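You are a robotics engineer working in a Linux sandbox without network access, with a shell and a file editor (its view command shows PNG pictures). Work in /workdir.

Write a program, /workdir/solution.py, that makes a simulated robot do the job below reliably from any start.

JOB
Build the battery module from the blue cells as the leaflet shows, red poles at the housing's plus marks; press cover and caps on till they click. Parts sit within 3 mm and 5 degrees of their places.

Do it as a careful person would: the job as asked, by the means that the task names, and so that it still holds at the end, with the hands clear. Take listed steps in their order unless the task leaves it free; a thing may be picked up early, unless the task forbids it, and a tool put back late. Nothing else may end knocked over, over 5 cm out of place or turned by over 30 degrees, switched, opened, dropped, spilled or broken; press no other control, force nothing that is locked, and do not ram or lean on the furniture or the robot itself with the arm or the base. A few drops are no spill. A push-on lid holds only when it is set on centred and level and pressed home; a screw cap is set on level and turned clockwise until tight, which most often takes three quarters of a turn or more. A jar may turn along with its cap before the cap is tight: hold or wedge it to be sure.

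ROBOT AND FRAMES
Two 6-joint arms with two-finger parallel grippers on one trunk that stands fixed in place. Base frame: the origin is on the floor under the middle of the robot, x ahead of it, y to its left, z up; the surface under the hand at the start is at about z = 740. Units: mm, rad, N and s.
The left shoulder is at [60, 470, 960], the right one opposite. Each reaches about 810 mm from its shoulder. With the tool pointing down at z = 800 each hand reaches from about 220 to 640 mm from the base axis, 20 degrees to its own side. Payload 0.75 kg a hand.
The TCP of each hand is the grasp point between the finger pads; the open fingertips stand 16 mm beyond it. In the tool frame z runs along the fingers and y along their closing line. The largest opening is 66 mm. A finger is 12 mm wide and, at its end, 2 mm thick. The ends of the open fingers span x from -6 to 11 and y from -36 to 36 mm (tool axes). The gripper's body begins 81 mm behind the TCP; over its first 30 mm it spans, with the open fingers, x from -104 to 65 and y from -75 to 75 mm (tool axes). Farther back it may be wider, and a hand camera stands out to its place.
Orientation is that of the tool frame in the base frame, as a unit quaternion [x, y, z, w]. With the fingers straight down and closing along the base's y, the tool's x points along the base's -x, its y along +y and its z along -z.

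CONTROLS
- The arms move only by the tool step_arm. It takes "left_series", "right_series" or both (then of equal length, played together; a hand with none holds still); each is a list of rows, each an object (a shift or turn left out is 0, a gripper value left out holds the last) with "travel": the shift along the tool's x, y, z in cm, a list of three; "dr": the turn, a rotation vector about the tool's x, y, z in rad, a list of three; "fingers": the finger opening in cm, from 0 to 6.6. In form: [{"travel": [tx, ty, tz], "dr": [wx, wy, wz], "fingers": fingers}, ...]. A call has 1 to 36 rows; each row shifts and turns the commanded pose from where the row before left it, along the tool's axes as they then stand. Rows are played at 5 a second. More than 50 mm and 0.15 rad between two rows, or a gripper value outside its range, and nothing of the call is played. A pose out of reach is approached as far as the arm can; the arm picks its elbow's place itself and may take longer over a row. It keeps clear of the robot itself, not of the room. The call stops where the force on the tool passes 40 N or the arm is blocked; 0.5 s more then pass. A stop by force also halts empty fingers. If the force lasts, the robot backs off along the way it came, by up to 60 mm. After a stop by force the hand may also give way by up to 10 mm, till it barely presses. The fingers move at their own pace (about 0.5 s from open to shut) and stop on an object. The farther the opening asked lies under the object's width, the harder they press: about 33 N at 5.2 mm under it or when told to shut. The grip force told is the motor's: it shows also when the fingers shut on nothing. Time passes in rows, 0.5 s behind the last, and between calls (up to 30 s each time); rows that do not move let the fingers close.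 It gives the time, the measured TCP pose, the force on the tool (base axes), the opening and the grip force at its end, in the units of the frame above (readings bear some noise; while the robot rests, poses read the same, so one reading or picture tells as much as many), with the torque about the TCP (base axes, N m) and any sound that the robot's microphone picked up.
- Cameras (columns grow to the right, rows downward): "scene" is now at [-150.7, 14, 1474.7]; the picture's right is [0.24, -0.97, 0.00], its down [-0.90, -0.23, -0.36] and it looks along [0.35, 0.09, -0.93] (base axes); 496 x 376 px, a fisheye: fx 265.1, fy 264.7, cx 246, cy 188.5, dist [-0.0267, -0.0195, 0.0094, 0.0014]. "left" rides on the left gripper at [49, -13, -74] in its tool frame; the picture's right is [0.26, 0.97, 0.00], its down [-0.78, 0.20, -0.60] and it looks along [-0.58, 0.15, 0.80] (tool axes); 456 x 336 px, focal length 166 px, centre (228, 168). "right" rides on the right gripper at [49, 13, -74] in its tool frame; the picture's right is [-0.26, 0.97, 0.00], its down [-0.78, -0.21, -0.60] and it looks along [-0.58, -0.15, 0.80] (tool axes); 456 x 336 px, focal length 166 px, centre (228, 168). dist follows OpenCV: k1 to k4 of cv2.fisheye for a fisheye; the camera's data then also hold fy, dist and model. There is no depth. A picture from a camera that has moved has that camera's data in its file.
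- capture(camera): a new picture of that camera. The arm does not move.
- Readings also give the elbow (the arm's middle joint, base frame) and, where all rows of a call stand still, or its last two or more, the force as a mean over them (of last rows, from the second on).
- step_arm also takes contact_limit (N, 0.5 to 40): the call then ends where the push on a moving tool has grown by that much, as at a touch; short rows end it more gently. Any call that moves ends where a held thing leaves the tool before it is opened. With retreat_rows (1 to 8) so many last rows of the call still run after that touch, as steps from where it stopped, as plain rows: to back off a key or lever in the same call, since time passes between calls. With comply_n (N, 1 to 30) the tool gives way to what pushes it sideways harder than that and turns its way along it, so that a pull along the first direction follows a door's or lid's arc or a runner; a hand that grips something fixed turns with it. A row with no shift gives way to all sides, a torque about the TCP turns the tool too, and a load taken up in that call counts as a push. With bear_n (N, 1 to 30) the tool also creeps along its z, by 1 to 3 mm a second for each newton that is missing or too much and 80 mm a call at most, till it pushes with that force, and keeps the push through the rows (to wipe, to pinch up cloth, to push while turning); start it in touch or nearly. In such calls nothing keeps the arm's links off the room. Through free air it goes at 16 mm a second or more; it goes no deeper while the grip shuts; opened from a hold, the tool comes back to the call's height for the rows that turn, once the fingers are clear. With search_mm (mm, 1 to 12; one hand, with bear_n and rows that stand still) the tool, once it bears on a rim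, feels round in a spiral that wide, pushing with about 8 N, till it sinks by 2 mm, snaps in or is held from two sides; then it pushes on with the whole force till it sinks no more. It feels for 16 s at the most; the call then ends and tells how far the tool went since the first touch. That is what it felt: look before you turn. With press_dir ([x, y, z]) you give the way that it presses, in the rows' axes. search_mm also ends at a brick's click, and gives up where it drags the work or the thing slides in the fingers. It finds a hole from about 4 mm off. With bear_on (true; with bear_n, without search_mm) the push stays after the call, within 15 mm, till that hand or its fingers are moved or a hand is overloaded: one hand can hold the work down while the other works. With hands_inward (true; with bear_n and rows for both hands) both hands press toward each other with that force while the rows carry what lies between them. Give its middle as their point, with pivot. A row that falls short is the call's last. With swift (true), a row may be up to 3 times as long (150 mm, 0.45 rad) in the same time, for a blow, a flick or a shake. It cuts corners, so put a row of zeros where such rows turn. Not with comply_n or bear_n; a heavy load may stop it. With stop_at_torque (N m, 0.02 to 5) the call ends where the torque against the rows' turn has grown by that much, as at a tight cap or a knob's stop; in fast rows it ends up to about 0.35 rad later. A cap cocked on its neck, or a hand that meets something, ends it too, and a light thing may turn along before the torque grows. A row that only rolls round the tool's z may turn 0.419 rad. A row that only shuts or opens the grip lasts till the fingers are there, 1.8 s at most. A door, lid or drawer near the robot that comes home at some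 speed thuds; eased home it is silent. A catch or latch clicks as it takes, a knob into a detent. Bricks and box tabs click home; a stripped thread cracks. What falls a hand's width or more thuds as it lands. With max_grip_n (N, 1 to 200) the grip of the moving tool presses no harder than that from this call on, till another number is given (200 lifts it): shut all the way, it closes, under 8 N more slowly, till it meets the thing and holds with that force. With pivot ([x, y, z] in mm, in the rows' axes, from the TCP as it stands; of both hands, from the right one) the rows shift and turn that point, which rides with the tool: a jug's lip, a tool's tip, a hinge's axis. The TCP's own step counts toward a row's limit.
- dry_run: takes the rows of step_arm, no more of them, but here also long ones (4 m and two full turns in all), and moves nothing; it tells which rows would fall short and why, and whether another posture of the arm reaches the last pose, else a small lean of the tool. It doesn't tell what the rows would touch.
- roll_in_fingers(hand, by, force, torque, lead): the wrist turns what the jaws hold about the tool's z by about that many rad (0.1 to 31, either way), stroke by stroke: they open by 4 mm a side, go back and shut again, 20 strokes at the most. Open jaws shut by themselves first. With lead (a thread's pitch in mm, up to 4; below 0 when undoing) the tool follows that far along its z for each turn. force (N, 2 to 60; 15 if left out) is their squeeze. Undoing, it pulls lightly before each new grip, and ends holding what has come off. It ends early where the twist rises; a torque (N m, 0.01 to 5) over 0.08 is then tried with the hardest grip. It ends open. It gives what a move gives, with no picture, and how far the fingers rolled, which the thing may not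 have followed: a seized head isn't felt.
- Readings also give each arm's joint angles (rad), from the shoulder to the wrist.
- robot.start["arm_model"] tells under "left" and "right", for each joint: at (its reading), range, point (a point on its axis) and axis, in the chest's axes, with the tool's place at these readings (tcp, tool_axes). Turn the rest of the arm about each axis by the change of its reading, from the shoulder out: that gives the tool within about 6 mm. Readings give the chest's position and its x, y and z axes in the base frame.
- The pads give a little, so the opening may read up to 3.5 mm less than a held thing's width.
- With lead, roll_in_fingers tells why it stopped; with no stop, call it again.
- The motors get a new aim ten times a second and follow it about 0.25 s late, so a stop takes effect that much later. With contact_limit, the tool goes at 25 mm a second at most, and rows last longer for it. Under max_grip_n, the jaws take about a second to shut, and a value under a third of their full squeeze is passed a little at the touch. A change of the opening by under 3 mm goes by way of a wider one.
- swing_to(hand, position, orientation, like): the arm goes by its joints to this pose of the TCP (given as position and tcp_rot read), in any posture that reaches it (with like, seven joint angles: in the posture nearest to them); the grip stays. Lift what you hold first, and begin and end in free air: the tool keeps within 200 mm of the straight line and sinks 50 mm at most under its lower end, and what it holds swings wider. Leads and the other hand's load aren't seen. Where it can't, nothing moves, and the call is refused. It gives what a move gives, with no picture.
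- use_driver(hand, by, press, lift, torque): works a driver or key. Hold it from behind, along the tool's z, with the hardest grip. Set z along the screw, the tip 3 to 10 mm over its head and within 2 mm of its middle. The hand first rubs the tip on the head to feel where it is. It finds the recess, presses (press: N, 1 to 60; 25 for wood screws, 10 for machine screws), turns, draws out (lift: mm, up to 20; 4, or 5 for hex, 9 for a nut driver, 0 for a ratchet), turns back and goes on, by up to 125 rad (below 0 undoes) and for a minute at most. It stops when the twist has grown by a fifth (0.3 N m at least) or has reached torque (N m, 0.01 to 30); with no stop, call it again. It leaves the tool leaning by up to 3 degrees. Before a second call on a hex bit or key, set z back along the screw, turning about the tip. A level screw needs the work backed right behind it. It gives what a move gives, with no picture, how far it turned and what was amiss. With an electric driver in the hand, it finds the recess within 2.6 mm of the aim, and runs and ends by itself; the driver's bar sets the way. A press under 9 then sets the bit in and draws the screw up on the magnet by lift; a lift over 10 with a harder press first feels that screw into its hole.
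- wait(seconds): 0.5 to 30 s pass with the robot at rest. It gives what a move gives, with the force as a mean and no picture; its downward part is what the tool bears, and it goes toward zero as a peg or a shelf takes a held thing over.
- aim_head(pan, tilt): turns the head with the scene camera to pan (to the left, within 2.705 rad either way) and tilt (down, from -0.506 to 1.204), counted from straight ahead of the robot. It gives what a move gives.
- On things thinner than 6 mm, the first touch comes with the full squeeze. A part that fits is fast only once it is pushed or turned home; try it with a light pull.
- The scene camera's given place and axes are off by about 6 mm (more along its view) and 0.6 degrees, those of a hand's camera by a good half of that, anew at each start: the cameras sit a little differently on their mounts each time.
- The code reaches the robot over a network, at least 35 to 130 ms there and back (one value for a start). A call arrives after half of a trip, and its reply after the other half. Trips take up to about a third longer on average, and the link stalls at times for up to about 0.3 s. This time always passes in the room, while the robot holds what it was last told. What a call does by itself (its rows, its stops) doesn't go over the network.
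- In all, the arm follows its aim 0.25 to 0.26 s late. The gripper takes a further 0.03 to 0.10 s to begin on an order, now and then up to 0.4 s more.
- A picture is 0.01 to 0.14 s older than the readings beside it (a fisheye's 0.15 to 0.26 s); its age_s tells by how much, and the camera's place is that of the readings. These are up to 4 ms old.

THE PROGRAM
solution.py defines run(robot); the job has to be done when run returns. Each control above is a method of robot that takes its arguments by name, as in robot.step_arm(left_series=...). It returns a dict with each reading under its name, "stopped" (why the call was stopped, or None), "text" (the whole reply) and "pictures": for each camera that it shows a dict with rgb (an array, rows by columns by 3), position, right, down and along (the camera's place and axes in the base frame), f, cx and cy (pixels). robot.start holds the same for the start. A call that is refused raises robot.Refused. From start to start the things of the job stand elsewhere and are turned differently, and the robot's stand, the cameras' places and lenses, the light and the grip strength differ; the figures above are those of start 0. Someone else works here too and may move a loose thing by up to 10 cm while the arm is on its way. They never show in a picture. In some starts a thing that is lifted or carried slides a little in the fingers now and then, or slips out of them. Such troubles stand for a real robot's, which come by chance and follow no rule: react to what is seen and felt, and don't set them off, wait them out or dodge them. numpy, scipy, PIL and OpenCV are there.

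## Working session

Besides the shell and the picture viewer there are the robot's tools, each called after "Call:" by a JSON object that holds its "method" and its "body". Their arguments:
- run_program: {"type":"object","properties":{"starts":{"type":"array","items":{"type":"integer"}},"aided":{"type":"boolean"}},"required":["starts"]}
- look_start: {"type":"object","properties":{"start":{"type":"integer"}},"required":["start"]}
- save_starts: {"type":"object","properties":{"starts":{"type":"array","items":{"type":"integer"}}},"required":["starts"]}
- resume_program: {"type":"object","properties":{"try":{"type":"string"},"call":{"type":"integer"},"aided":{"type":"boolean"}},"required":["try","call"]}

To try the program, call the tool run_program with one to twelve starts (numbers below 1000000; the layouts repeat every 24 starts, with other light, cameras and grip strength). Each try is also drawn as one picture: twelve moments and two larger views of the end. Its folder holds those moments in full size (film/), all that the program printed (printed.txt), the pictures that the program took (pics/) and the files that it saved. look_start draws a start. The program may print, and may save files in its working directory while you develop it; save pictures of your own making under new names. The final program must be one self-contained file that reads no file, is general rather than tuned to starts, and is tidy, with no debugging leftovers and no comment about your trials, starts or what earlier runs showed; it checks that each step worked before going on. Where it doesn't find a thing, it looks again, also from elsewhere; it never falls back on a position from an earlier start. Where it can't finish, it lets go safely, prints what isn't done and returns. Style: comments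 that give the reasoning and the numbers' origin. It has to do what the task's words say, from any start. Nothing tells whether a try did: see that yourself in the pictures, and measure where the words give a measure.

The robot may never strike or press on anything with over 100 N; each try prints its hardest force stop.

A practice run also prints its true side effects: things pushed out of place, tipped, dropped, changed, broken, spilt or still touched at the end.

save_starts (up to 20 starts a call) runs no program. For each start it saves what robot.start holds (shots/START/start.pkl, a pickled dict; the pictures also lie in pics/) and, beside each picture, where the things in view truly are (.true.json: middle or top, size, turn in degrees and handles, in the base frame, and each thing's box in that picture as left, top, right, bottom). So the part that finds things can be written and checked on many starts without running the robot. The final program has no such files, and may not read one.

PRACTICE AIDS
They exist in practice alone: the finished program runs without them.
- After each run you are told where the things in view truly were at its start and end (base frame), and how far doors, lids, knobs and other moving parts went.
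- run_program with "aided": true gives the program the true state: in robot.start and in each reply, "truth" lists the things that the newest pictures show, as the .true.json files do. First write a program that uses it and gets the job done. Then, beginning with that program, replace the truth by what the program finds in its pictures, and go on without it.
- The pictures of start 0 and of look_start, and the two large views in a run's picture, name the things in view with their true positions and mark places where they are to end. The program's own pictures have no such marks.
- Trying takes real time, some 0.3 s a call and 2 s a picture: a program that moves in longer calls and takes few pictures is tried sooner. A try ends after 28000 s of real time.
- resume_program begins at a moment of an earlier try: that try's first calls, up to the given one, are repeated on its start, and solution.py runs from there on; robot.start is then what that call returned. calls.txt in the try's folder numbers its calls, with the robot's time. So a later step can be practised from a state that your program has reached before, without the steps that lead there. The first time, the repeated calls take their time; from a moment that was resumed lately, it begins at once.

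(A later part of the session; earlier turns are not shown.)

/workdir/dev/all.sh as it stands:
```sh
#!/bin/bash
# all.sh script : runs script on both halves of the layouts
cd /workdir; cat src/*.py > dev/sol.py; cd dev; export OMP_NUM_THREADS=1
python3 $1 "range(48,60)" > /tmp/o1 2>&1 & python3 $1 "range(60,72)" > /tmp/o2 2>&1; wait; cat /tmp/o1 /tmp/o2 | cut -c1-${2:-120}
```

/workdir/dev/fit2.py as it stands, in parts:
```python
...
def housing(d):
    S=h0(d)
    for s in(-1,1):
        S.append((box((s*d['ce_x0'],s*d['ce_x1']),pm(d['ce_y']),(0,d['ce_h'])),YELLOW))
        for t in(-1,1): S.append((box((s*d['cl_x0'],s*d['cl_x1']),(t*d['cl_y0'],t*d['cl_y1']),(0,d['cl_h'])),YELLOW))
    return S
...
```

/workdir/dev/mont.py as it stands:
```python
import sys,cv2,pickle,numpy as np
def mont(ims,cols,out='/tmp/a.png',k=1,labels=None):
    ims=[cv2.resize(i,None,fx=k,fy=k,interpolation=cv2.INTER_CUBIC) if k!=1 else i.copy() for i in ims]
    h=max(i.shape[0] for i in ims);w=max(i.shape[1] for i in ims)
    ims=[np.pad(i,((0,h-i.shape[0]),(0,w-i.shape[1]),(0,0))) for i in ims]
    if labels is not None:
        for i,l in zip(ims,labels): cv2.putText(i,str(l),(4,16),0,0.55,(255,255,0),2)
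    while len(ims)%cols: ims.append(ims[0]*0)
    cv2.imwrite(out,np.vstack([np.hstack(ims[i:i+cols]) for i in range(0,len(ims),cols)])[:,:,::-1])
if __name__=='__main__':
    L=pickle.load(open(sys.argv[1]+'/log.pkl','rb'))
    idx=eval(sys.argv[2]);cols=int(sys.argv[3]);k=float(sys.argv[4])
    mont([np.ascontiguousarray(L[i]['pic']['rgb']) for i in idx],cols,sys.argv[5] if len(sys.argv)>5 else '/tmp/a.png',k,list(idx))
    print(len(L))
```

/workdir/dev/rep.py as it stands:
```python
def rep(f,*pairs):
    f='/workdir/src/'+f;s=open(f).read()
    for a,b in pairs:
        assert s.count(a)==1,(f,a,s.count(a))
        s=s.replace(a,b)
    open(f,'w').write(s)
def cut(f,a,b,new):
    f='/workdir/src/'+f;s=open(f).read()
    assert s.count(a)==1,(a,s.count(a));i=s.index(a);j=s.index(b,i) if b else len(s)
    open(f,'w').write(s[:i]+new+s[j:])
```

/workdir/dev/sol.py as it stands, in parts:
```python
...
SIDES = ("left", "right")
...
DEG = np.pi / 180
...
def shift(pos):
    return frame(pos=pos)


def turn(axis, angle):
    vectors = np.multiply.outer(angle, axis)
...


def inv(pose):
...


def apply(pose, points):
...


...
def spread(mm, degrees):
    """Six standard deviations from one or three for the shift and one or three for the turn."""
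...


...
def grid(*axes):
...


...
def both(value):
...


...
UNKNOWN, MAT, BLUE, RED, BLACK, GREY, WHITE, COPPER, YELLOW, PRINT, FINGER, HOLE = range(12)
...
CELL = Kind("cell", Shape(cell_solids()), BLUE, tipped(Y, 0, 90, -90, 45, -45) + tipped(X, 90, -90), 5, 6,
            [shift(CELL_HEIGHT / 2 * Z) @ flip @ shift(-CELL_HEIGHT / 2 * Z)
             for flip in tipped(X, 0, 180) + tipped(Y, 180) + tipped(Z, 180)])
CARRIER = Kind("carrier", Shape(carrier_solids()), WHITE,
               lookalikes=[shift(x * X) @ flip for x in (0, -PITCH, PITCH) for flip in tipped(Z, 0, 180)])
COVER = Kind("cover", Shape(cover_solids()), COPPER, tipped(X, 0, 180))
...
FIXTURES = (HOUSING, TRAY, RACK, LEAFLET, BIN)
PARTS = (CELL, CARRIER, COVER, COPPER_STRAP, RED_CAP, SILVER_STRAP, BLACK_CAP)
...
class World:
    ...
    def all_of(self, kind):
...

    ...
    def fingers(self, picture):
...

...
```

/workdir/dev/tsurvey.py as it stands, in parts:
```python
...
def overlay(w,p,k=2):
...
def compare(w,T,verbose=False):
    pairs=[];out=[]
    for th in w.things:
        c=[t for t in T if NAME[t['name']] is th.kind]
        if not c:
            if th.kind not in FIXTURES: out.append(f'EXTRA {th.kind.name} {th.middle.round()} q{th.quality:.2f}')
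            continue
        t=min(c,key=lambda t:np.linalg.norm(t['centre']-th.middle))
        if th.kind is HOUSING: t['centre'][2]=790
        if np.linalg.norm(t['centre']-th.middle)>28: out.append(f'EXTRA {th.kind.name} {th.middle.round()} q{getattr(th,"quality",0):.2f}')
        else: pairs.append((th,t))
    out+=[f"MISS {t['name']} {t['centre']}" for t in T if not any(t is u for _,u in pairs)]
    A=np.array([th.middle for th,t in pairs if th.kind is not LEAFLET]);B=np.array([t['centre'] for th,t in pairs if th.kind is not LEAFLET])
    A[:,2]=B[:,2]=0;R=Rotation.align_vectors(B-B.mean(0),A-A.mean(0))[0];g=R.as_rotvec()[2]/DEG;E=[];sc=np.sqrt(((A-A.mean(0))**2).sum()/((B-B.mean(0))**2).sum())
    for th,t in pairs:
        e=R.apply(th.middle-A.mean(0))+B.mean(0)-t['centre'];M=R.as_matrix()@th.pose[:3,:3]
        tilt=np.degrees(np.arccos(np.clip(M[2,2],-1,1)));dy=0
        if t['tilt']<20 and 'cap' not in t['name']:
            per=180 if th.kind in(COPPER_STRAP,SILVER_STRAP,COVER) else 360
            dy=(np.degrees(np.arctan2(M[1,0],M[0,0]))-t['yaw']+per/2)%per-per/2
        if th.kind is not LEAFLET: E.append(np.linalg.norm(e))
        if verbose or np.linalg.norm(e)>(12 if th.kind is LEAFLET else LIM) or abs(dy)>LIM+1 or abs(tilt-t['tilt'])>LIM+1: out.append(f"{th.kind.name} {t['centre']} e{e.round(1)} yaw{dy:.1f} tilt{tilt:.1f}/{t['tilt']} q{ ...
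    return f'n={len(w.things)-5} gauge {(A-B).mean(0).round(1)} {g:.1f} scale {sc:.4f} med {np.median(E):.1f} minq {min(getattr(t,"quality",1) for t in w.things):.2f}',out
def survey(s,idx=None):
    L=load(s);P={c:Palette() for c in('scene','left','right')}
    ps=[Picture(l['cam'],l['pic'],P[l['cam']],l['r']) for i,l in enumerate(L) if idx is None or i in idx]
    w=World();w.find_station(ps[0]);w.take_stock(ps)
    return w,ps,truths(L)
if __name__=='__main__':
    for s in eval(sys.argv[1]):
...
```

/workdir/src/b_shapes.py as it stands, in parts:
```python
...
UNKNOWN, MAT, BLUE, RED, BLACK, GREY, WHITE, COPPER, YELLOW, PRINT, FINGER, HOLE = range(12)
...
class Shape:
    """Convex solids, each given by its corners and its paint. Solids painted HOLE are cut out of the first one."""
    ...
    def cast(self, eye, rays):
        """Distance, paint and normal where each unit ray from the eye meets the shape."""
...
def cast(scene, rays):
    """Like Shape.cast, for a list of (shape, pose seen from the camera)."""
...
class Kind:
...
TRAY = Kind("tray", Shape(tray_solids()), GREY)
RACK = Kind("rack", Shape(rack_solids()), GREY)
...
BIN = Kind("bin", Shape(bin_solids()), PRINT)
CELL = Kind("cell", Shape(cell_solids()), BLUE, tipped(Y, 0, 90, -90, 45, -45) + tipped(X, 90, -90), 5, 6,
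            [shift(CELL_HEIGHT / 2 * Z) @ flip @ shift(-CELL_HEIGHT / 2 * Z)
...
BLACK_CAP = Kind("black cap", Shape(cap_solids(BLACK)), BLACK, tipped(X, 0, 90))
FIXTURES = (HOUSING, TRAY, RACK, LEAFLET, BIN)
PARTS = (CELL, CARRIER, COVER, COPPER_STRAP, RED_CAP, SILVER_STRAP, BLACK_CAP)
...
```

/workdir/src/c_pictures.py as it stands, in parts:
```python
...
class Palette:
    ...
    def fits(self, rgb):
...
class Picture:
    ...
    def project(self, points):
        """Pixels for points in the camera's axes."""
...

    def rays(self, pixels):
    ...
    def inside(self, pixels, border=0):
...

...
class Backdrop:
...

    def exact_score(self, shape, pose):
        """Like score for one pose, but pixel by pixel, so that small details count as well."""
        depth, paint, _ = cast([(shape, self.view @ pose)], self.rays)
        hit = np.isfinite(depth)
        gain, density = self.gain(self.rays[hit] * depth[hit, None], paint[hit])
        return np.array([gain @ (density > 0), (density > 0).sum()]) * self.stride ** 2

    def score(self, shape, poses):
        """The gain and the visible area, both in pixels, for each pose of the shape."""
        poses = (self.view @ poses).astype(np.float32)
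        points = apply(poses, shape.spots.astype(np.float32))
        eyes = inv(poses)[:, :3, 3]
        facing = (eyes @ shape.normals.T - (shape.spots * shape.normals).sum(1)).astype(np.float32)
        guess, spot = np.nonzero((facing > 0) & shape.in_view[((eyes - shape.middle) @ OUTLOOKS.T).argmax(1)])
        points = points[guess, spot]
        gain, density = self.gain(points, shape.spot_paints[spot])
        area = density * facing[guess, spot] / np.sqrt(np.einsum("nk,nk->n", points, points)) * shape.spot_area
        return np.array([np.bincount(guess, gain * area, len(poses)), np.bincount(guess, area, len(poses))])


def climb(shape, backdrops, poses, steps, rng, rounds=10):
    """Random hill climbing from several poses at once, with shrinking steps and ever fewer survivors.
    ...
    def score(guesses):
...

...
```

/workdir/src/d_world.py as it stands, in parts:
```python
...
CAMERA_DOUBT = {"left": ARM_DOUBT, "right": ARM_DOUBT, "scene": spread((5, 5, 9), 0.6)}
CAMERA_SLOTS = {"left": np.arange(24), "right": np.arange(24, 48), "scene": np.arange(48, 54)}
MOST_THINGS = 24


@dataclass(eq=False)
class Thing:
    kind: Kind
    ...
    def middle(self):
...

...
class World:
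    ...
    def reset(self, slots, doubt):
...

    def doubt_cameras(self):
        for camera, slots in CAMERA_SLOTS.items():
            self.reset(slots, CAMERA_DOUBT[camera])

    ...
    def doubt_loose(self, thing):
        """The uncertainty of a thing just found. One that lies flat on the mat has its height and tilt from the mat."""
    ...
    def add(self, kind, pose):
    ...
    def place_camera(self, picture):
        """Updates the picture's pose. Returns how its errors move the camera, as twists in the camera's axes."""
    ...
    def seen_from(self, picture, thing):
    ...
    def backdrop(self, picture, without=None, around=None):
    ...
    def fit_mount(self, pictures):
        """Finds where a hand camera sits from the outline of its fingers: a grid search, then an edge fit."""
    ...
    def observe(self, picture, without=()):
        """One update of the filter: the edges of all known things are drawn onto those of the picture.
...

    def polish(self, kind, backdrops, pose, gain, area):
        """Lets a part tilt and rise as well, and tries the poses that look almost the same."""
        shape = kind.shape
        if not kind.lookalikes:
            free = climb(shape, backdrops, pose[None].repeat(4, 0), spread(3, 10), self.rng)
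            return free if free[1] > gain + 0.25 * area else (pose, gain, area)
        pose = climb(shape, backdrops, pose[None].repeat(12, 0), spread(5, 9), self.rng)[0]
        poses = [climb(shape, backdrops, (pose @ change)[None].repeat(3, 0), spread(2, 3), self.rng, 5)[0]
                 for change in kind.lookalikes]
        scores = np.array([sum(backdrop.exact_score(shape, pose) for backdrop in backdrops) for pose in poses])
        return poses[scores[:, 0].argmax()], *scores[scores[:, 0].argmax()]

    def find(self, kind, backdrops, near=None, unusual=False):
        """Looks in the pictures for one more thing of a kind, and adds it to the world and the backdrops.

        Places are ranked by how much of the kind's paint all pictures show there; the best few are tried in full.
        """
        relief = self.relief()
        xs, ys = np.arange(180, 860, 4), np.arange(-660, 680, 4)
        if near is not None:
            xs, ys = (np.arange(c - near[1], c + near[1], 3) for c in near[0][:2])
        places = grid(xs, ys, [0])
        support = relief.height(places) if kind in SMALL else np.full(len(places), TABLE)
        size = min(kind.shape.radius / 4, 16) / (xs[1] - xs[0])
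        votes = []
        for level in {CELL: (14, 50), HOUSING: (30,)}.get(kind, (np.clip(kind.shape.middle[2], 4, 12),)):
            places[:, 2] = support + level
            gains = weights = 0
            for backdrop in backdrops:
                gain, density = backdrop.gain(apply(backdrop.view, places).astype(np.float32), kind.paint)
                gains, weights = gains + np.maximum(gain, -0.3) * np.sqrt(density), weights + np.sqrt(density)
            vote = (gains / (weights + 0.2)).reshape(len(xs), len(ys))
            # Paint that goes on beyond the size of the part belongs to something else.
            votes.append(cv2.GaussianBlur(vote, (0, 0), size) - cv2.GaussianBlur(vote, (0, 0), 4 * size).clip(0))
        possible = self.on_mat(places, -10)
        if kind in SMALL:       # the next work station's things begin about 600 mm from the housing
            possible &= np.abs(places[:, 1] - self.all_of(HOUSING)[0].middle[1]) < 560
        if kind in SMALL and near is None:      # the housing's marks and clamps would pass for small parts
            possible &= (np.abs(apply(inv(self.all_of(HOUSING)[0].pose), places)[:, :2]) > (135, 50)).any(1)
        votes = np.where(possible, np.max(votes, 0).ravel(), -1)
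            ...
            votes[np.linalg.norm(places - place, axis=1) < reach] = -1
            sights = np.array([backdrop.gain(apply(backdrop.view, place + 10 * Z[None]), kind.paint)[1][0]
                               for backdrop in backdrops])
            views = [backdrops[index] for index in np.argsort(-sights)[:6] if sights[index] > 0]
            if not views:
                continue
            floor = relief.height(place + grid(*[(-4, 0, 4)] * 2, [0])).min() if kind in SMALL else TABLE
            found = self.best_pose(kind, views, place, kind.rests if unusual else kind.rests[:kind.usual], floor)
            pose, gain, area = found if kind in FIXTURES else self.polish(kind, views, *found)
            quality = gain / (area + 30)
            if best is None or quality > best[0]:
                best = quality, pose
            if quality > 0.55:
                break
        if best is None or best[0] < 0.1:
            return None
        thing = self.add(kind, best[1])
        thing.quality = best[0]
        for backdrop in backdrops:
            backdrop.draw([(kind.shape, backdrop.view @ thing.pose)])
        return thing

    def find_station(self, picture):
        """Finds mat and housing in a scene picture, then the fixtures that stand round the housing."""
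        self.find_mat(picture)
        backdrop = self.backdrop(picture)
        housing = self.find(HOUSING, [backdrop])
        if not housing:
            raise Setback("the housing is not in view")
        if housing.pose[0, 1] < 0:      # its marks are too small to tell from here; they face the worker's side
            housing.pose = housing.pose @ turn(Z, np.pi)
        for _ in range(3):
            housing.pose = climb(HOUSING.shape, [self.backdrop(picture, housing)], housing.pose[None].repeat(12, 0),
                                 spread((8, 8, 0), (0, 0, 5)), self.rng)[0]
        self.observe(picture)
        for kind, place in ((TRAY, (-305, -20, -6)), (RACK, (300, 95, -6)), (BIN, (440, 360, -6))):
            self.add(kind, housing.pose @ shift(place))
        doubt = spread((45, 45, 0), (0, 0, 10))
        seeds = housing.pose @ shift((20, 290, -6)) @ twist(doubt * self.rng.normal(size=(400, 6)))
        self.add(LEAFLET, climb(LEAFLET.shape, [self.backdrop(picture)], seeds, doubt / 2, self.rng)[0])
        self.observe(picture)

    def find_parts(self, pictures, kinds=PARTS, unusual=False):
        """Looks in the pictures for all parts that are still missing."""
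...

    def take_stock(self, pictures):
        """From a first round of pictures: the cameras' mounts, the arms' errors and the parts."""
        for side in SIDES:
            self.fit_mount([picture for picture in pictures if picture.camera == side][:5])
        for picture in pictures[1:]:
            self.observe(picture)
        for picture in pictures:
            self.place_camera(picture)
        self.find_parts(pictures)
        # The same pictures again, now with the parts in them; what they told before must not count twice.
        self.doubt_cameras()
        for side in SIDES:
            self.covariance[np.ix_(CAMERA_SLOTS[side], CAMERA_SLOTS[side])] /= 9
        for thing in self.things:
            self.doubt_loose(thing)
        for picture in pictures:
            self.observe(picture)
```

View /tmp/a.png

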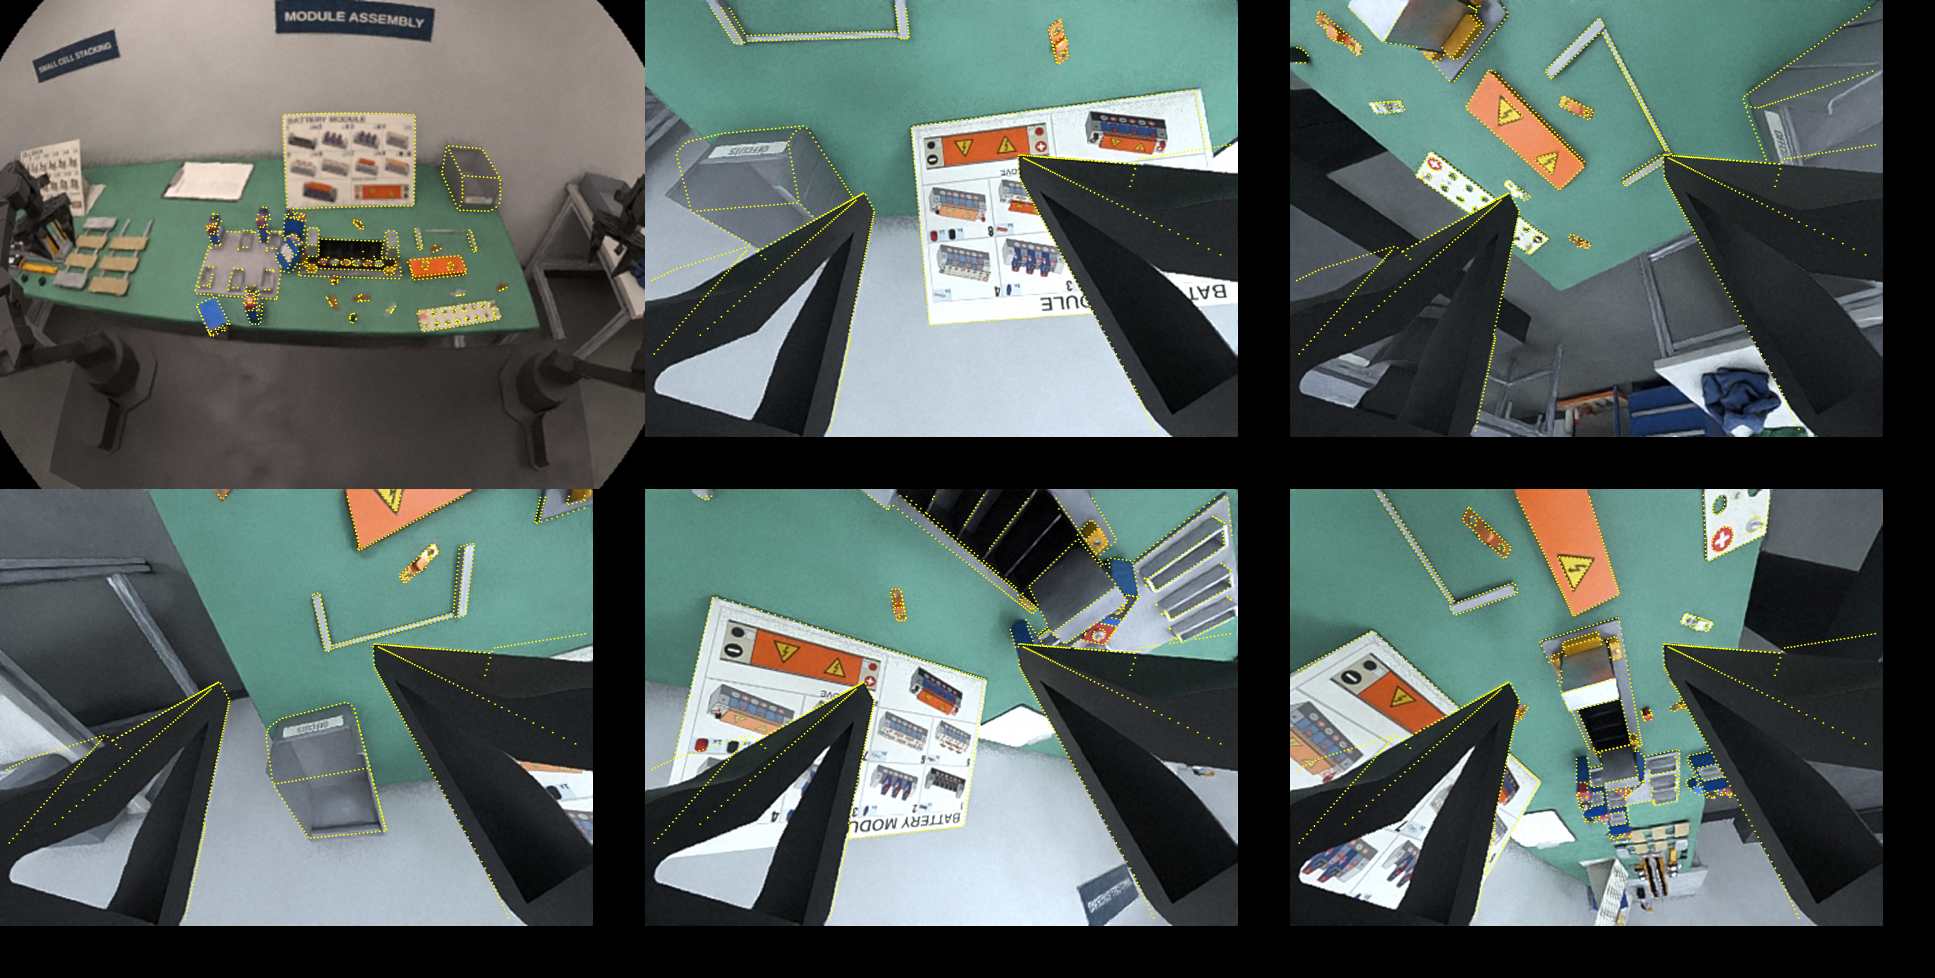

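```bash
cd /workdir/dev; cat > /tmp/e.py <<'E'
from rep import *
cut('c_pictures.py','    def exact_score','    def score(self','''    def exact_score(self, kind, pose):
        """Like score for one pose, but pixel by pixel, so that small details count as well.

        A third number tells how much of the area is forfeit because the part's paint goes on all round it.
        """
        depth, paint, _ = cast([(kind.shape, self.view @ pose)], self.rays)
        hit = np.isfinite(depth)
        gain, density = self.gain(self.rays[hit] * depth[hit, None], paint[hit])
        away = cv2.distanceTransform((~hit).reshape(self.size[::-1] // self.stride).astype(np.uint8), cv2.DIST_L2, 3)
        ring = np.abs(away.ravel() * self.stride - 4.5) < 2
        spill = self.gain(self.rays[ring] * 20, kind.paint)[0].clip(0).sum() / (ring.sum() + 1)
        return np.array([gain @ (density > 0), (density > 0).sum(), spill * (density > 0).sum()]) * self.stride ** 2

''')
cut('d_world.py','    def polish','    def find(self','''    def polish(self, kind, backdrops, pose, gain, area):
        """Lets a part tilt and rise as well, and tries the poses that look almost the same. Returns the best."""
        shape = kind.shape
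        if not kind.lookalikes:
            free = climb(shape, backdrops, pose[None].repeat(4, 0), spread(3, 10), self.rng)
            return free[0] if free[1] > gain + 0.25 * area else pose
        pose = climb(shape, backdrops, pose[None].repeat(12, 0), spread(5, 9), self.rng)[0]
        poses = [climb(shape, backdrops, (pose @ change)[None].repeat(3, 0), spread(2, 3), self.rng, 5)[0]
                 for change in kind.lookalikes]
        return max(poses, key=lambda pose: sum(backdrop.exact_score(kind, pose)[0] for backdrop in backdrops))

''')
rep('d_world.py',('''            pose, gain, area = found if kind in FIXTURES else self.polish(kind, views, *found)
            quality = gain / (area + 30)
''','''            pose = found[0] if kind in FIXTURES else self.polish(kind, views, *found)
            gain, area, forfeit = sum(backdrop.exact_score(kind, pose) for backdrop in views)
            quality = (gain - 2 * forfeit * (kind is not CELL)) / (area + 30)
'''),("if quality > 0.55:","if quality > 0.45:"))
E
PYTHONPATH=. python3 /tmp/e.py; ./all.sh tsurvey.py | sed 's/gauge.*scale//' | paste - -
```

```text
48 18s n=17  0.9994 med 0.7 minq 0.23 	    EXTRA black cap [778. 325. 750.] q0.35 
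    MISS black pole cap [399.0, -89.0, 750.0]	49 17s n=17  1.0002 med 0.6 minq 0.38
50 19s n=17  1.0003 med 0.4 minq 0.41	/workdir/dev/sol.py:579: RuntimeWarning: overflow encountered in multiply
  ring = np.abs(away.ravel() * self.stride - 4.5) < 2	51 27s n=17  1.0016 med 0.7 minq 0.15
52 21s n=17  1.0009 med 0.8 minq 0.40	53 18s n=17  1.0003 med 0.5 minq 0.44
54 21s n=17  0.9995 med 0.7 minq 0.31	55 19s n=17  1.0006 med 0.7 minq 0.31
56 19s n=17  1.0008 med 0.6 minq 0.44	57 20s n=17  1.0009 med 0.6 minq 0.29
58 19s n=17  1.0017 med 0.8 minq 0.36	59 18s n=17  1.0014 med 0.6 minq 0.37
60 20s n=17  0.9991 med 0.6 minq 0.42 	    EXTRA silver strap [829. 320. 753.] q0.45 
    MISS silver strap [367.0, 40.0, 745.0]	61 16s n=17  1.0007 med 0.5 minq 0.39
62 23s n=17  1.0007 med 0.6 minq 0.24	63 19s n=17  1.0013 med 0.7 minq 0.30
64 24s n=17  1.0009 med 0.6 minq 0.35	65 20s n=17  1.0001 med 0.7 minq 0.22
66 21s n=17  1.0012 med 0.5 minq 0.20	67 21s n=17  1.0000 med 0.5 minq 0.36
68 22s n=17  1.0008 med 0.7 minq 0.36	69 24s n=17  1.0007 med 0.5 minq 0.11
70 18s n=17  1.0008 med 0.8 minq 0.26	71 19s n=17  1.0013 med 0.9 minq 0.11 
    EXTRA copper strap [873. 432. 745.] q0.11 	    MISS copper strap [359.0, -111.0, 745.0]
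```

```bash
cd /workdir/dev; cat > /tmp/e.py <<'E'
from rep import *
rep('b_shapes.py',('''CELL = Kind''','''CLIPBOARD = Kind("clipboard", Shape([(grid(both(114), both(160), (0, 5)), PRINT)]), PRINT)
CELL = Kind'''),("LEAFLET, BIN)","LEAFLET, BIN, CLIPBOARD)"))
rep('d_world.py',('''        for kind, place in ((TRAY, (-305, -20, -6)), (RACK, (300, 95, -6)), (BIN, (440, 360, -6))):
            self.add(kind, housing.pose @ shift(place))
''','''        for kind, x, y, yaw in NEIGHBOURS:
            self.add(kind, housing.pose @ shift((x, y, -6)) @ turn(Z, yaw * DEG))
'''),('''MOST_THINGS = 24
''','''MOST_THINGS = 24

# How the work station is furnished, seen from the housing (x, y, degrees). The pictures refine these places.
NEIGHBOURS = ((TRAY, -305, -20, 0), (RACK, 300, 95, 0), (BIN, 440, 360, 2), (CLIPBOARD, -520, 360, 86))
'''),("np.arange(180, 860, 4)","np.arange(180, 790, 4)"))
rep('c_pictures.py',("np.abs(away.ravel() * self.stride - 4.5) < 2","np.abs(away.ravel() - 4.5 / self.stride) < 2 / self.stride"))
E
PYTHONPATH=. python3 /tmp/e.py; sed -i 's/n={len(w.things)-5}/n={len(w.things)-6}/' tsurvey.py; ./all.sh tsurvey.py | sed 's/gauge.*scale//' | paste - -
```

```text
48 20s n=17  0.9992 med 0.6 minq 0.21 	    EXTRA black cap [789. 321. 750.] q0.38 
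    MISS black pole cap [399.0, -89.0, 750.0]	49 17s n=17  1.0004 med 0.6 minq 0.35
50 20s n=17  1.0001 med 0.4 minq 0.41	51 26s n=17  1.0012 med 0.7 minq 0.12
52 17s n=17  1.0004 med 0.6 minq 0.45	53 19s n=17  1.0004 med 0.5 minq 0.44
54 21s n=17  0.9998 med 0.6 minq 0.33	55 18s n=17  1.0006 med 0.5 minq 0.31
56 18s n=17  1.0003 med 0.5 minq 0.43	57 19s n=17  1.0006 med 0.5 minq 0.35
58 21s n=17  1.0015 med 0.8 minq 0.35	59 19s n=17  1.0008 med 0.5 minq 0.38 
    EXTRA black cap [647. 340. 750.] q0.38 	    MISS black pole cap [353.0, 102.0, 750.0]
60 19s n=17  0.9992 med 0.7 minq 0.34	61 17s n=17  1.0007 med 0.5 minq 0.38
62 23s n=17  1.0005 med 0.6 minq 0.23	63 26s n=17  1.0011 med 0.7 minq 0.29
64 22s n=17  1.0007 med 0.6 minq 0.35 	    EXTRA black cap [496. 196. 764.] q0.68 
    MISS black pole cap [309.0, -20.0, 750.0]	65 19s n=17  0.9998 med 0.6 minq 0.30
66 21s n=17  1.0013 med 0.6 minq 0.21	67 19s n=17  1.0002 med 0.6 minq 0.37
68 20s n=17  1.0003 med 0.6 minq 0.37	69 23s n=16  1.0003 med 0.6 minq 0.23 
    MISS blue cell [395.0, 455.0, 797.0]	70 21s n=17  1.0007 med 0.8 minq 0.27
71 23s n=16  1.0014 med 0.7 minq 0.46 	    MISS copper strap [359.0, -111.0, 745.0]
```

```bash
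cd /workdir/dev; cat > t4.py <<'E'
from tsurvey import *
ims=[]
def crop(w,ps,c,n=3,r=45,fit=None):
    o=[]
    for p in sorted(ps[1:],key=lambda p:np.linalg.norm(p.pose[:3,3]-c)):
        u=p.project(apply(inv(p.pose),np.array([c],float)))[0]
        if p.inside(u,15) and apply(inv(p.pose),np.array([c],float))[0,2]>0 and len(o)<n and cast(w.fingers(p),p.rays(u[None]))[1][0]!=FINGER:
            for im in [overlay(w,p,3)]+([cv2.resize(p.fits[fit],None,fx=3,fy=3)[...,None].repeat(3,2)] if fit else []):
                im=np.pad(im,((3*r,3*r),(3*r,3*r),(0,0)));x,y=(u*3).astype(int);o.append(im[y:y+6*r,x:x+6*r].copy())
    return o+[np.zeros((6*r,6*r,3),np.uint8)]*(n-len(o))
if __name__=='__main__':
  for s,cs,f in eval(sys.argv[1]):
    w,ps,T=survey(s)
    for c in cs: ims+=crop(w,ps,np.array(c),4,35,f)
  mont(ims,8,'/tmp/a.png')
E
export OMP_NUM_THREADS=1; python3 t4.py "((48,[(789,321,750),(399,-89,750)],BLACK),(59,[(647,340,750),(353,102,750)],BLACK),(64,[(496,196,764),(309,-20,750)],BLACK),(69,[(395,455,797),(395,455,797)],BLUE))"
```

```text
(no output)
```

View /tmp/a.png

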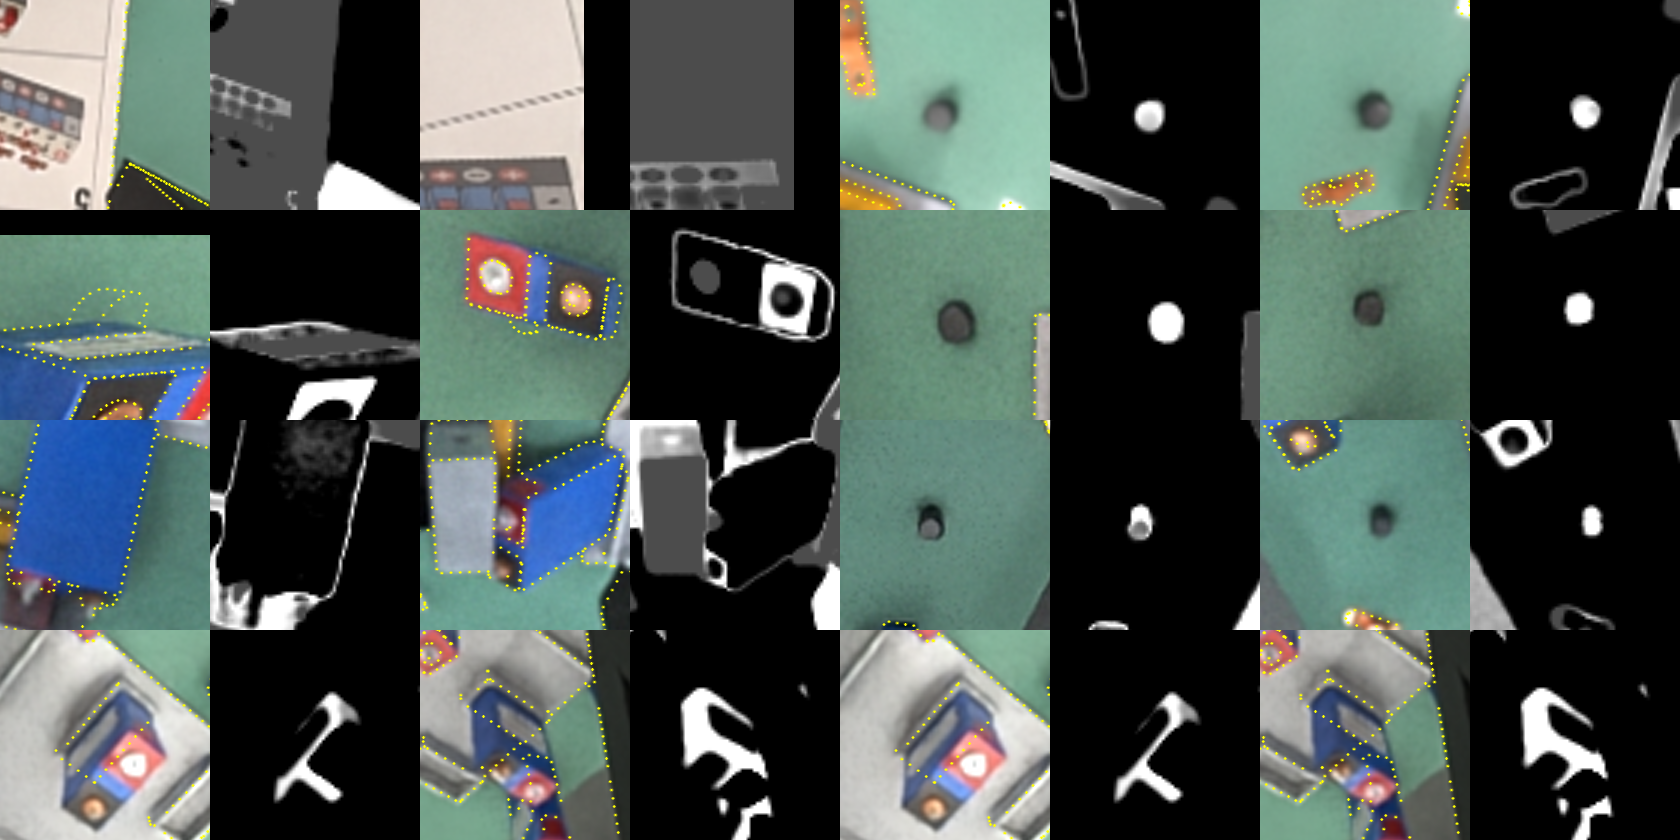

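```bash
cd /workdir/dev; cat > /tmp/e.py <<'E'
from rep import *
cut('d_world.py','    def take_stock',None,'''    def take_stock(self, pictures):
        """From a first round of pictures: the cameras' mounts, the arms' errors and the parts.

        The large parts sharpen the cameras' poses, which in turn brings out the small ones.
        """
        for side in SIDES:
            self.fit_mount([picture for picture in pictures if picture.camera == side][:5])
        for kinds in ((CELL, CARRIER, COVER), PARTS, ()):
            for picture in pictures:
                self.observe(picture)
            if not kinds:
                break
            for picture in pictures:
                self.place_camera(picture)
            self.things = [thing for thing in self.things
                           if thing.kind in FIXTURES or self.presence(thing, pictures) > 0.4]
            self.find_parts(pictures, kinds)
            # The same pictures are about to be used again; what they told before must not count twice.
            self.doubt_cameras(1 / 3)
            for thing in self.things:
                self.doubt_loose(thing)
''')
rep('d_world.py',('''    def doubt_cameras(self):
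        for camera, slots in CAMERA_SLOTS.items():
            self.reset(slots, CAMERA_DOUBT[camera])''','''    def doubt_cameras(self, share=1):
        for camera, slots in CAMERA_SLOTS.items():
            self.reset(slots, CAMERA_DOUBT[camera] * (share if camera in SIDES else 1))'''),
("(gains / (weights + 0.2))","(gains / (weights + 0.3 + 0.03 * len(backdrops)))"),
("/ (area + 30)\n","/ (area + 20 + 6 * len(backdrops))\n"),
('''    def find_station''','''    def presence(self, thing, pictures):
        """How well the pictures bear out that the thing is where it is believed to be, from -1 to 1."""
        shape, gain, area = thing.kind.shape, 0, 20
        for picture in pictures:
            pose = picture.pose @ self.seen_from(picture, thing)
            backdrop = self.backdrop(picture, thing, (apply(pose, shape.middle[None])[0], shape.radius))
            gain, area = backdrop.exact_score(thing.kind, pose)[:2] + (gain, area)
        return gain / area

    def find_station'''))
E
PYTHONPATH=. python3 /tmp/e.py; sed -i "s/w.take_stock(ps)$/w.take_stock(ps)\n    for th in w.things: th.quality=1 if th.kind in FIXTURES else w.presence(th,ps)/" tsurvey.py; ./all.sh tsurvey.py | sed 's/gauge.*scale//' | paste - -
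```

```text
48 32s n=17  0.9991 med 0.6 minq 0.39	49 32s n=17  0.9998 med 0.6 minq 0.39
50 29s n=17  1.0001 med 0.5 minq 0.39	51 38s n=17  1.0014 med 0.7 minq 0.30
52 24s n=17  1.0004 med 0.6 minq 0.42	53 25s n=17  1.0005 med 0.5 minq 0.48
54 27s n=17  0.9994 med 0.7 minq 0.39	55 27s n=17  1.0005 med 0.5 minq 0.42
56 24s n=17  1.0000 med 0.5 minq 0.52	57 27s n=17  1.0005 med 0.6 minq 0.34
58 29s n=17  1.0016 med 0.8 minq 0.38	59 24s n=17  1.0007 med 0.5 minq 0.49
60 28s n=17  0.9988 med 0.8 minq 0.31	61 29s n=17  0.9999 med 0.5 minq 0.35
62 36s n=17  1.0002 med 0.6 minq 0.35	63 36s n=17  1.0013 med 0.7 minq 0.30
64 33s n=17  1.0004 med 0.6 minq 0.35 	    EXTRA black cap [497. 197. 762.] q0.67 
    MISS black pole cap [309.0, -20.0, 750.0]	65 25s n=17  0.9992 med 0.6 minq 0.32
66 33s n=17  1.0010 med 0.5 minq 0.27	67 29s n=17  1.0001 med 0.6 minq 0.38
68 24s n=17  0.9999 med 0.5 minq 0.40	69 40s n=16  1.0002 med 0.5 minq 0.23 
    MISS blue cell [395.0, 455.0, 797.0]	70 27s n=17  1.0006 med 0.8 minq 0.42
71 26s n=16  1.0014 med 0.7 minq 0.45 	    MISS copper strap [359.0, -111.0, 745.0]
```

```bash
cd /workdir/dev; python3 - <<'E'
from rep import *
rep('d_world.py',("if quality > 0.45:","if quality > (0.45 if kind.count > 1 else 0.75):"))
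E
cat ../src/*.py > sol.py; cat > t5.py <<'E'
from tsurvey import *
w,ps,T=survey(69)
for t in T:
    if t['name']=='blue cell':print(t['centre'],t['yaw'],t['tilt'])
print([(th.middle.round(),round(th.quality,2)) for th in w.all_of(CELL)])
B=[w.backdrop(p) for p in ps]
ob=w.best_pose;op=w.polish
def bp(kind,v,place,*a):
    r=ob(kind,v,place,*a);print(place,[B.index(x) for x in v],apply(r[0],kind.shape.middle[None]).round(),r[0][2,2].round(2),r[1:]);return r
def po(kind,v,*a):
    r=op(kind,v,*a);print('   ',apply(r,kind.shape.middle[None]).round(),r[2,2].round(2),sum(b.exact_score(kind,r) for b in v));return r
w.best_pose=bp;w.polish=po
w.find(CELL,B)
mont([overlay(w,ps[i]) for i in (1,3,6,7,8,9)],3,k=.65)
E
export OMP_NUM_THREADS=1; python3 t5.py
```

```text
[320.0, 390.0, 791.0] 89.0 0
[395.0, 455.0, 797.0] -90.0 0
[311.0, 515.0, 791.0] 26.0 0
[586.0, 261.0, 791.0] -115.0 0
[518.0, 407.0, 797.0] -105.0 0
[535.0, 540.0, 797.0] -90.0 0
[(array([328., 397., 791.]), np.float64(0.61)), (array([595., 269., 790.]), np.float64(0.56)), (array([543., 548., 796.]), np.float64(0.42)), (array([527., 415., 796.]), np.float64(0.32)), (array([319., 522., 790.]), np.float64(0.23))]
[400. 476. 790.] [8, 6, 0, 12] [[405. 465. 790.]] 1.0 (np.float64(153.52889204134712), np.float64(2379.1108408544974))
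    [[403. 462. 798.]] 1.0 [ 295.14 2376.      0.  ]
```

View /tmp/a.png

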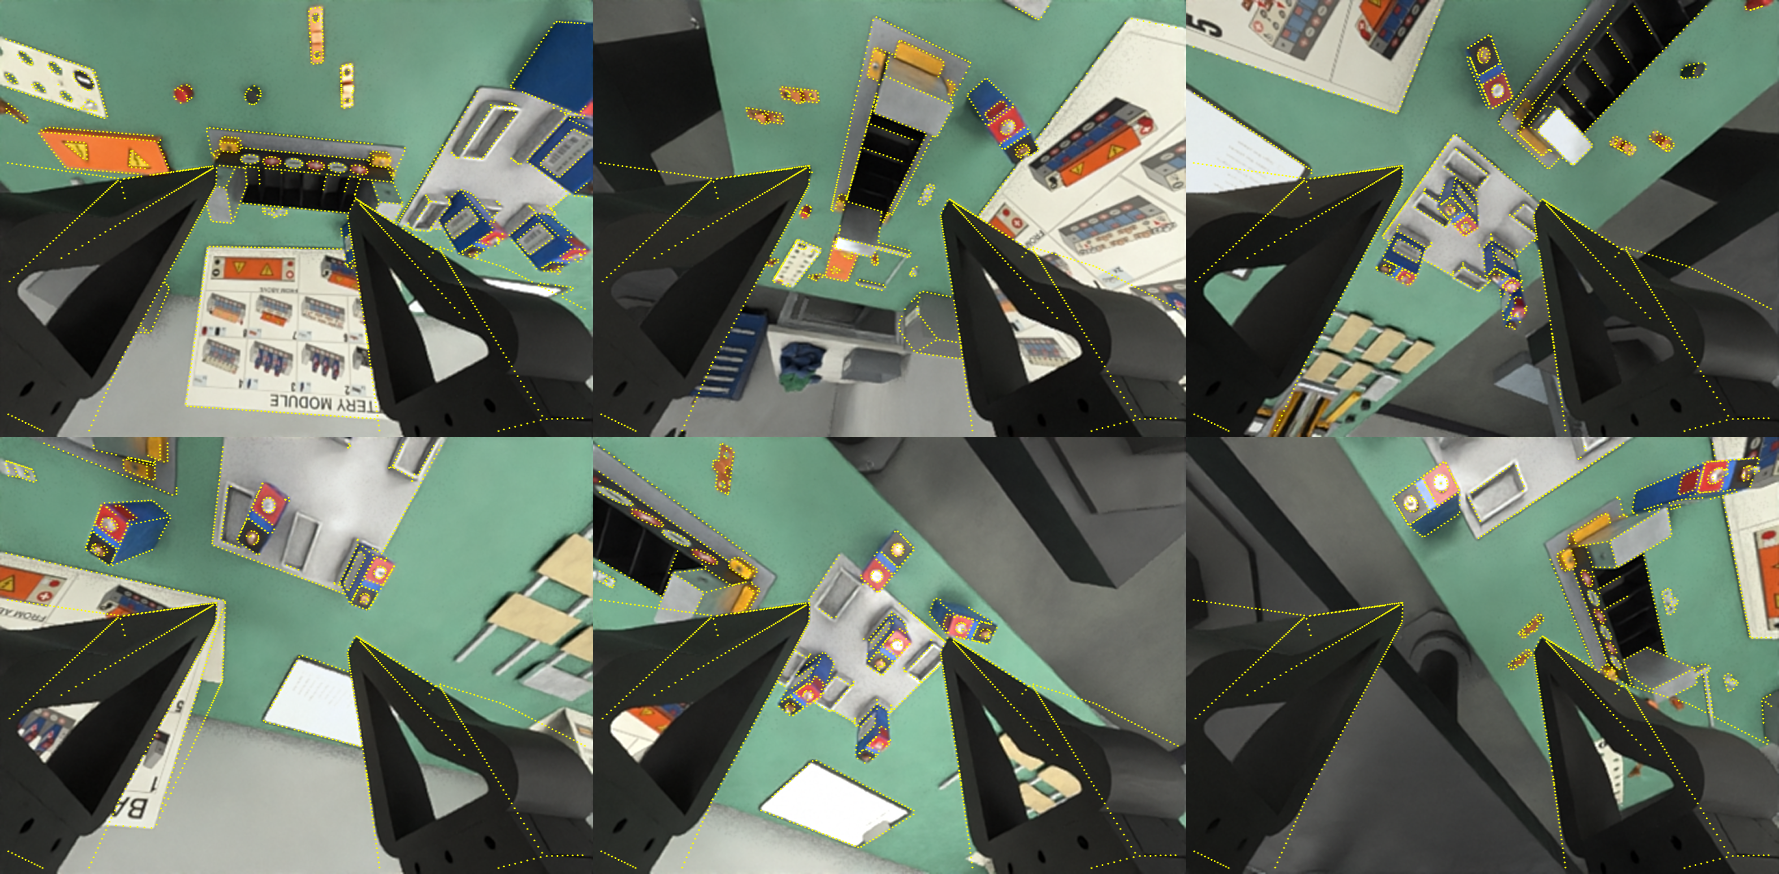

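```bash
cd /workdir/dev; cat > t5.py <<'E'
from tsurvey import *
for s in (69,51):
  w,ps,T=survey(s)
  if len(w.all_of(CELL))<6: w.find(CELL,[w.backdrop(p) for p in ps])
  for th in sorted(w.all_of(CELL),key=lambda t:w.presence(t,ps))[:2]:
    R={}
    for p in ps:
        b=w.backdrop(p,th,(th.middle,65));depth,paint,_=cast([(CELL.shape,b.view@th.pose)],b.rays);hit=np.isfinite(depth)
        g,d=b.gain(b.rays[hit]*depth[hit,None],paint[hit])
        for k in np.unique(paint[hit]):
            m=(paint[hit]==k)&(d>0);R.setdefault(int(k),[]).append((p.camera[0],g[m].sum()*b.stride**2,m.sum()*b.stride**2))
    print(s,th.middle.round(),{k:(int(sum(x[1] for x in v)),int(sum(x[2] for x in v))) for k,v in R.items()},[(c,int(a),int(b)) for c,a,b in R[BLUE] if b])
E
export OMP_NUM_THREADS=1; python3 t5.py
```

```text
69 [319. 522. 790.] {2: (454, 1324), 3: (112, 413), 4: (42, 249), 5: (19, 208), 7: (-5, 88)} [('s', 214, 285), ('l', -50, 240), ('l', 314, 576), ('r', 45, 135), ('r', -31, 50), ('r', -38, 38)]
69 [403. 462. 798.] {2: (1409, 2877), 3: (127, 345), 4: (-83, 374), 5: (-12, 1498), 7: (9, 80)} [('s', -7, 163), ('l', 884, 1256), ('l', 178, 471), ('l', -3, 3), ('l', -2, 416), ('r', 50, 78), ('r', 91, 188), ('r', 216, 302)]
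51 [398. 455. 796.] {2: (1810, 3848), 3: (191, 349), 4: (-89, 368), 5: (-12, 1915), 7: (7, 73)} [('s', 24, 150), ('l', 1162, 1467), ('l', 203, 426), ('l', -9, 420), ('l', 194, 444), ('r', 204, 317), ('r', 36, 241), ('r', -5, 383)]
51 [480. 423. 796.] {2: (1721, 2959), 3: (791, 1154), 4: (-277, 814), 5: (-86, 856), 7: (13, 180)} [('s', 32, 120), ('l', 849, 1260), ('l', 328, 555), ('l', 135, 228), ('l', 104, 395), ('l', 202, 220), ('r', 55, 155), ('r', 14, 26)]
```

```bash
cd /workdir/dev; python3 - <<'E'
from rep import *
rep('c_pictures.py',('''        return np.array([gain @ (density > 0), (density > 0).sum(), spill * (density > 0).sum()]) * self.stride ** 2
''','''        seen = (density > 0) * self.stride ** 2
        if kind is CELL:        # cells stand in front of each other, and half of a cell is as grey as the tray
            return np.array([2 * gain @ seen, seen.sum(), 0])
        return np.array([gain @ seen, seen.sum(), spill * seen.sum()])
'''))
rep('d_world.py',("2 * forfeit * (kind is not CELL)","2 * forfeit"),("if quality > (0.45 if kind.count > 1 else 0.75):","if quality > (0.5 if kind.count > 1 else 0.75):"))
E
grep -n "def grav" -A16 em.py; cat fr4.py; cat ex.py | head -60; grep -n "text" /workdir/runs/011_start60/calls.txt | head -2; sed -n 1,8p /workdir/runs/011_start60/calls.txt | cut -c1-260
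```

```text
19:def grav(side,q):
20-    P,A,T=chain(side,q)
21-    ms=[(0.79,P[1]+.7*(P[2]-P[1])),(0.32,P[2]+.35*(P[3]-P[2])),(0.41,P[2]+.85*(P[3]-P[2])),(0.115,apply(T,[0,0,-160])),(0.65,apply(T,[-10,0,-105]))]
22-    first=[1,2,3,4,5];tau=np.zeros(6)
23-    for (m,c),f in zip(ms,first):
24-        for j in range(f+1): tau[j]+=A[j]@np.cross(c-P[j],[0,0,-9.81*m])/1000
25-    return tau
26-if __name__=='__main__':
27-  for s in (4,1,5,8,14,29):
28-    S=pickle.load(open(f'p2_{s}.pkl','rb'))
29-    for side in('left','right'):
30-        ps=[p for p in S['pics'] if p['side']==side and p['res']<.5 and p['n']>100]
31-        A=[];b=[]
32-        for p in ps:
33-            q=q6(p['r'],side);J,T=jac(side,q);e=untwist(inv(p['tool'])@p['pose']@inv(p['C']))
34-            W=np.linalg.cholesky(np.linalg.inv(p['cov']*.5+np.diag([.3,.3,.3,.002,.002,.002])**2)).T
35-            tau=grav(side,q)
from em import *
from plot import plot
from mont import mont
A=[]
for s in (4,1,5,8,14,29):
    st=pickle.load(open(f'../runs/007_start{s}/steps.pkl','rb'));E=[]
    for side in('left','right'):
        sw=[x for x in st if x['side']==side]
        qp=None
        for a,x in zip(sw[::2],sw[1::2]):
            q=q6(x['r'],side);qc=min(ik(side,x['p'],x['R']),key=lambda a:np.abs(a-q).max())
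            if qp is not None: E.append((q-qc,q-qq,grav(side,q),q-q6(a['r'],side),np.full(6,a['tag']=='big'),np.full(6,s+(side=='left')*.5)))
            qp=qc;qq=q
    A+=E
A=np.array(A);print(len(A));ims=[]
for j in range(6):
    e,d,t=A[:,0,j]*1e3,A[:,1,j],A[:,2,j];ok=np.abs(d)>.004;sg=np.sign(d)
    X=np.c_[np.ones(len(e)),t,-sg,-sg*np.abs(t)][ok]
    if j in(0,5): X=X[:,[0,2]]
    x=np.linalg.lstsq(X,e[ok],rcond=None)[0];r=e[ok]-X@x
    print(j+1,ok.sum(),x,'res',r.std(),'tau',t.min(),t.max())
    print('    per arm f',[round(float(-(e[ok]-X[:,:-1 if j in(0,5) else 2]@x[:-1 if j in(0,5) else 2])[A[ok,5,0]==k]@sg[ok][A[ok,5,0]==k]/(A[ok,5,0]==k).sum()),1) for k in np.unique(A[:,5,0])])
    ims.append(plot([(t[ok&(sg>0)],e[ok&(sg>0)]),(t[ok&(sg<0)],e[ok&(sg<0)])],f'j{j+1}'))
for j in range(6):
    e,d=A[:,0,j]*1e3,A[:,1,j];ims.append(plot([(np.sign(d)*np.abs(d)**.5,e)],f'j{j+1} vs sqrt move'))
mont(ims,6)
import numpy as np,time,pickle
from kin import *
np.set_printoptions(precision=2,suppress=True,linewidth=160)
class Ex:
    def __init__(s,robot): s.robot=robot; s.r=robot.start; s.log=[]
    def rep(s,side,p,R,tag):
        p1,R1=pose(s.r,side)
        print(tag,side,'goal',np.array(p),'err',p1-p,np.degrees(Rot.from_matrix(R1@R.T).as_rotvec()),s.r['stopped'],s.r[side+'_ft_force'],'q',q6(s.r,side),'t',s.r['time_s'])
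    def go(s,side,p,R,**kw):
        p0,R0=pose(s.r,side)
        s.r=s.robot.step_arm(**{side+'_series':rows(p0,R0,np.array(p,float),R)},**kw)
        s.rep(side,p,R,'go')
    def swing(s,side,p,R,like=None):
        kw={} if like is None else {'like':q7(like)}
        try:
            s.r=s.robot.swing_to(hand=side,position=[float(x) for x in p],orientation=[float(x) for x in Rot.from_matrix(R).as_quat()],**kw)
        except s.robot.Refused as e:
            print('refused',p,e); return False
        s.rep(side,p,R,'swing'); return True
    def grip(s,side,w,**kw):
        s.r=s.robot.step_arm(**{side+'_series':[{'fingers':w/10}]},**kw)
        print('grip',w,s.r[side+'_finger_gap'],s.r[side+'_grip_force'])
    def cap(s,c):
        x=s.robot.capture(camera=c)
        s.log.append(dict(cam=c,pic=x['pictures'][c],r={k:v for k,v in s.r.items() if k not in('pictures','text')},truth=x.get('truth')))
        return x['pictures'][c]
    def save(s): pickle.dump(s.log,open('log.pkl','wb'))
1 2.6 s step_arm
2 5.0 s step_arm
3 6.3 s aim_head
4 6.4 s capture
5 7.3 s swing_to
6 12.7 s step_arm
7 12.8 s capture
8 17.6 s step_arm
```

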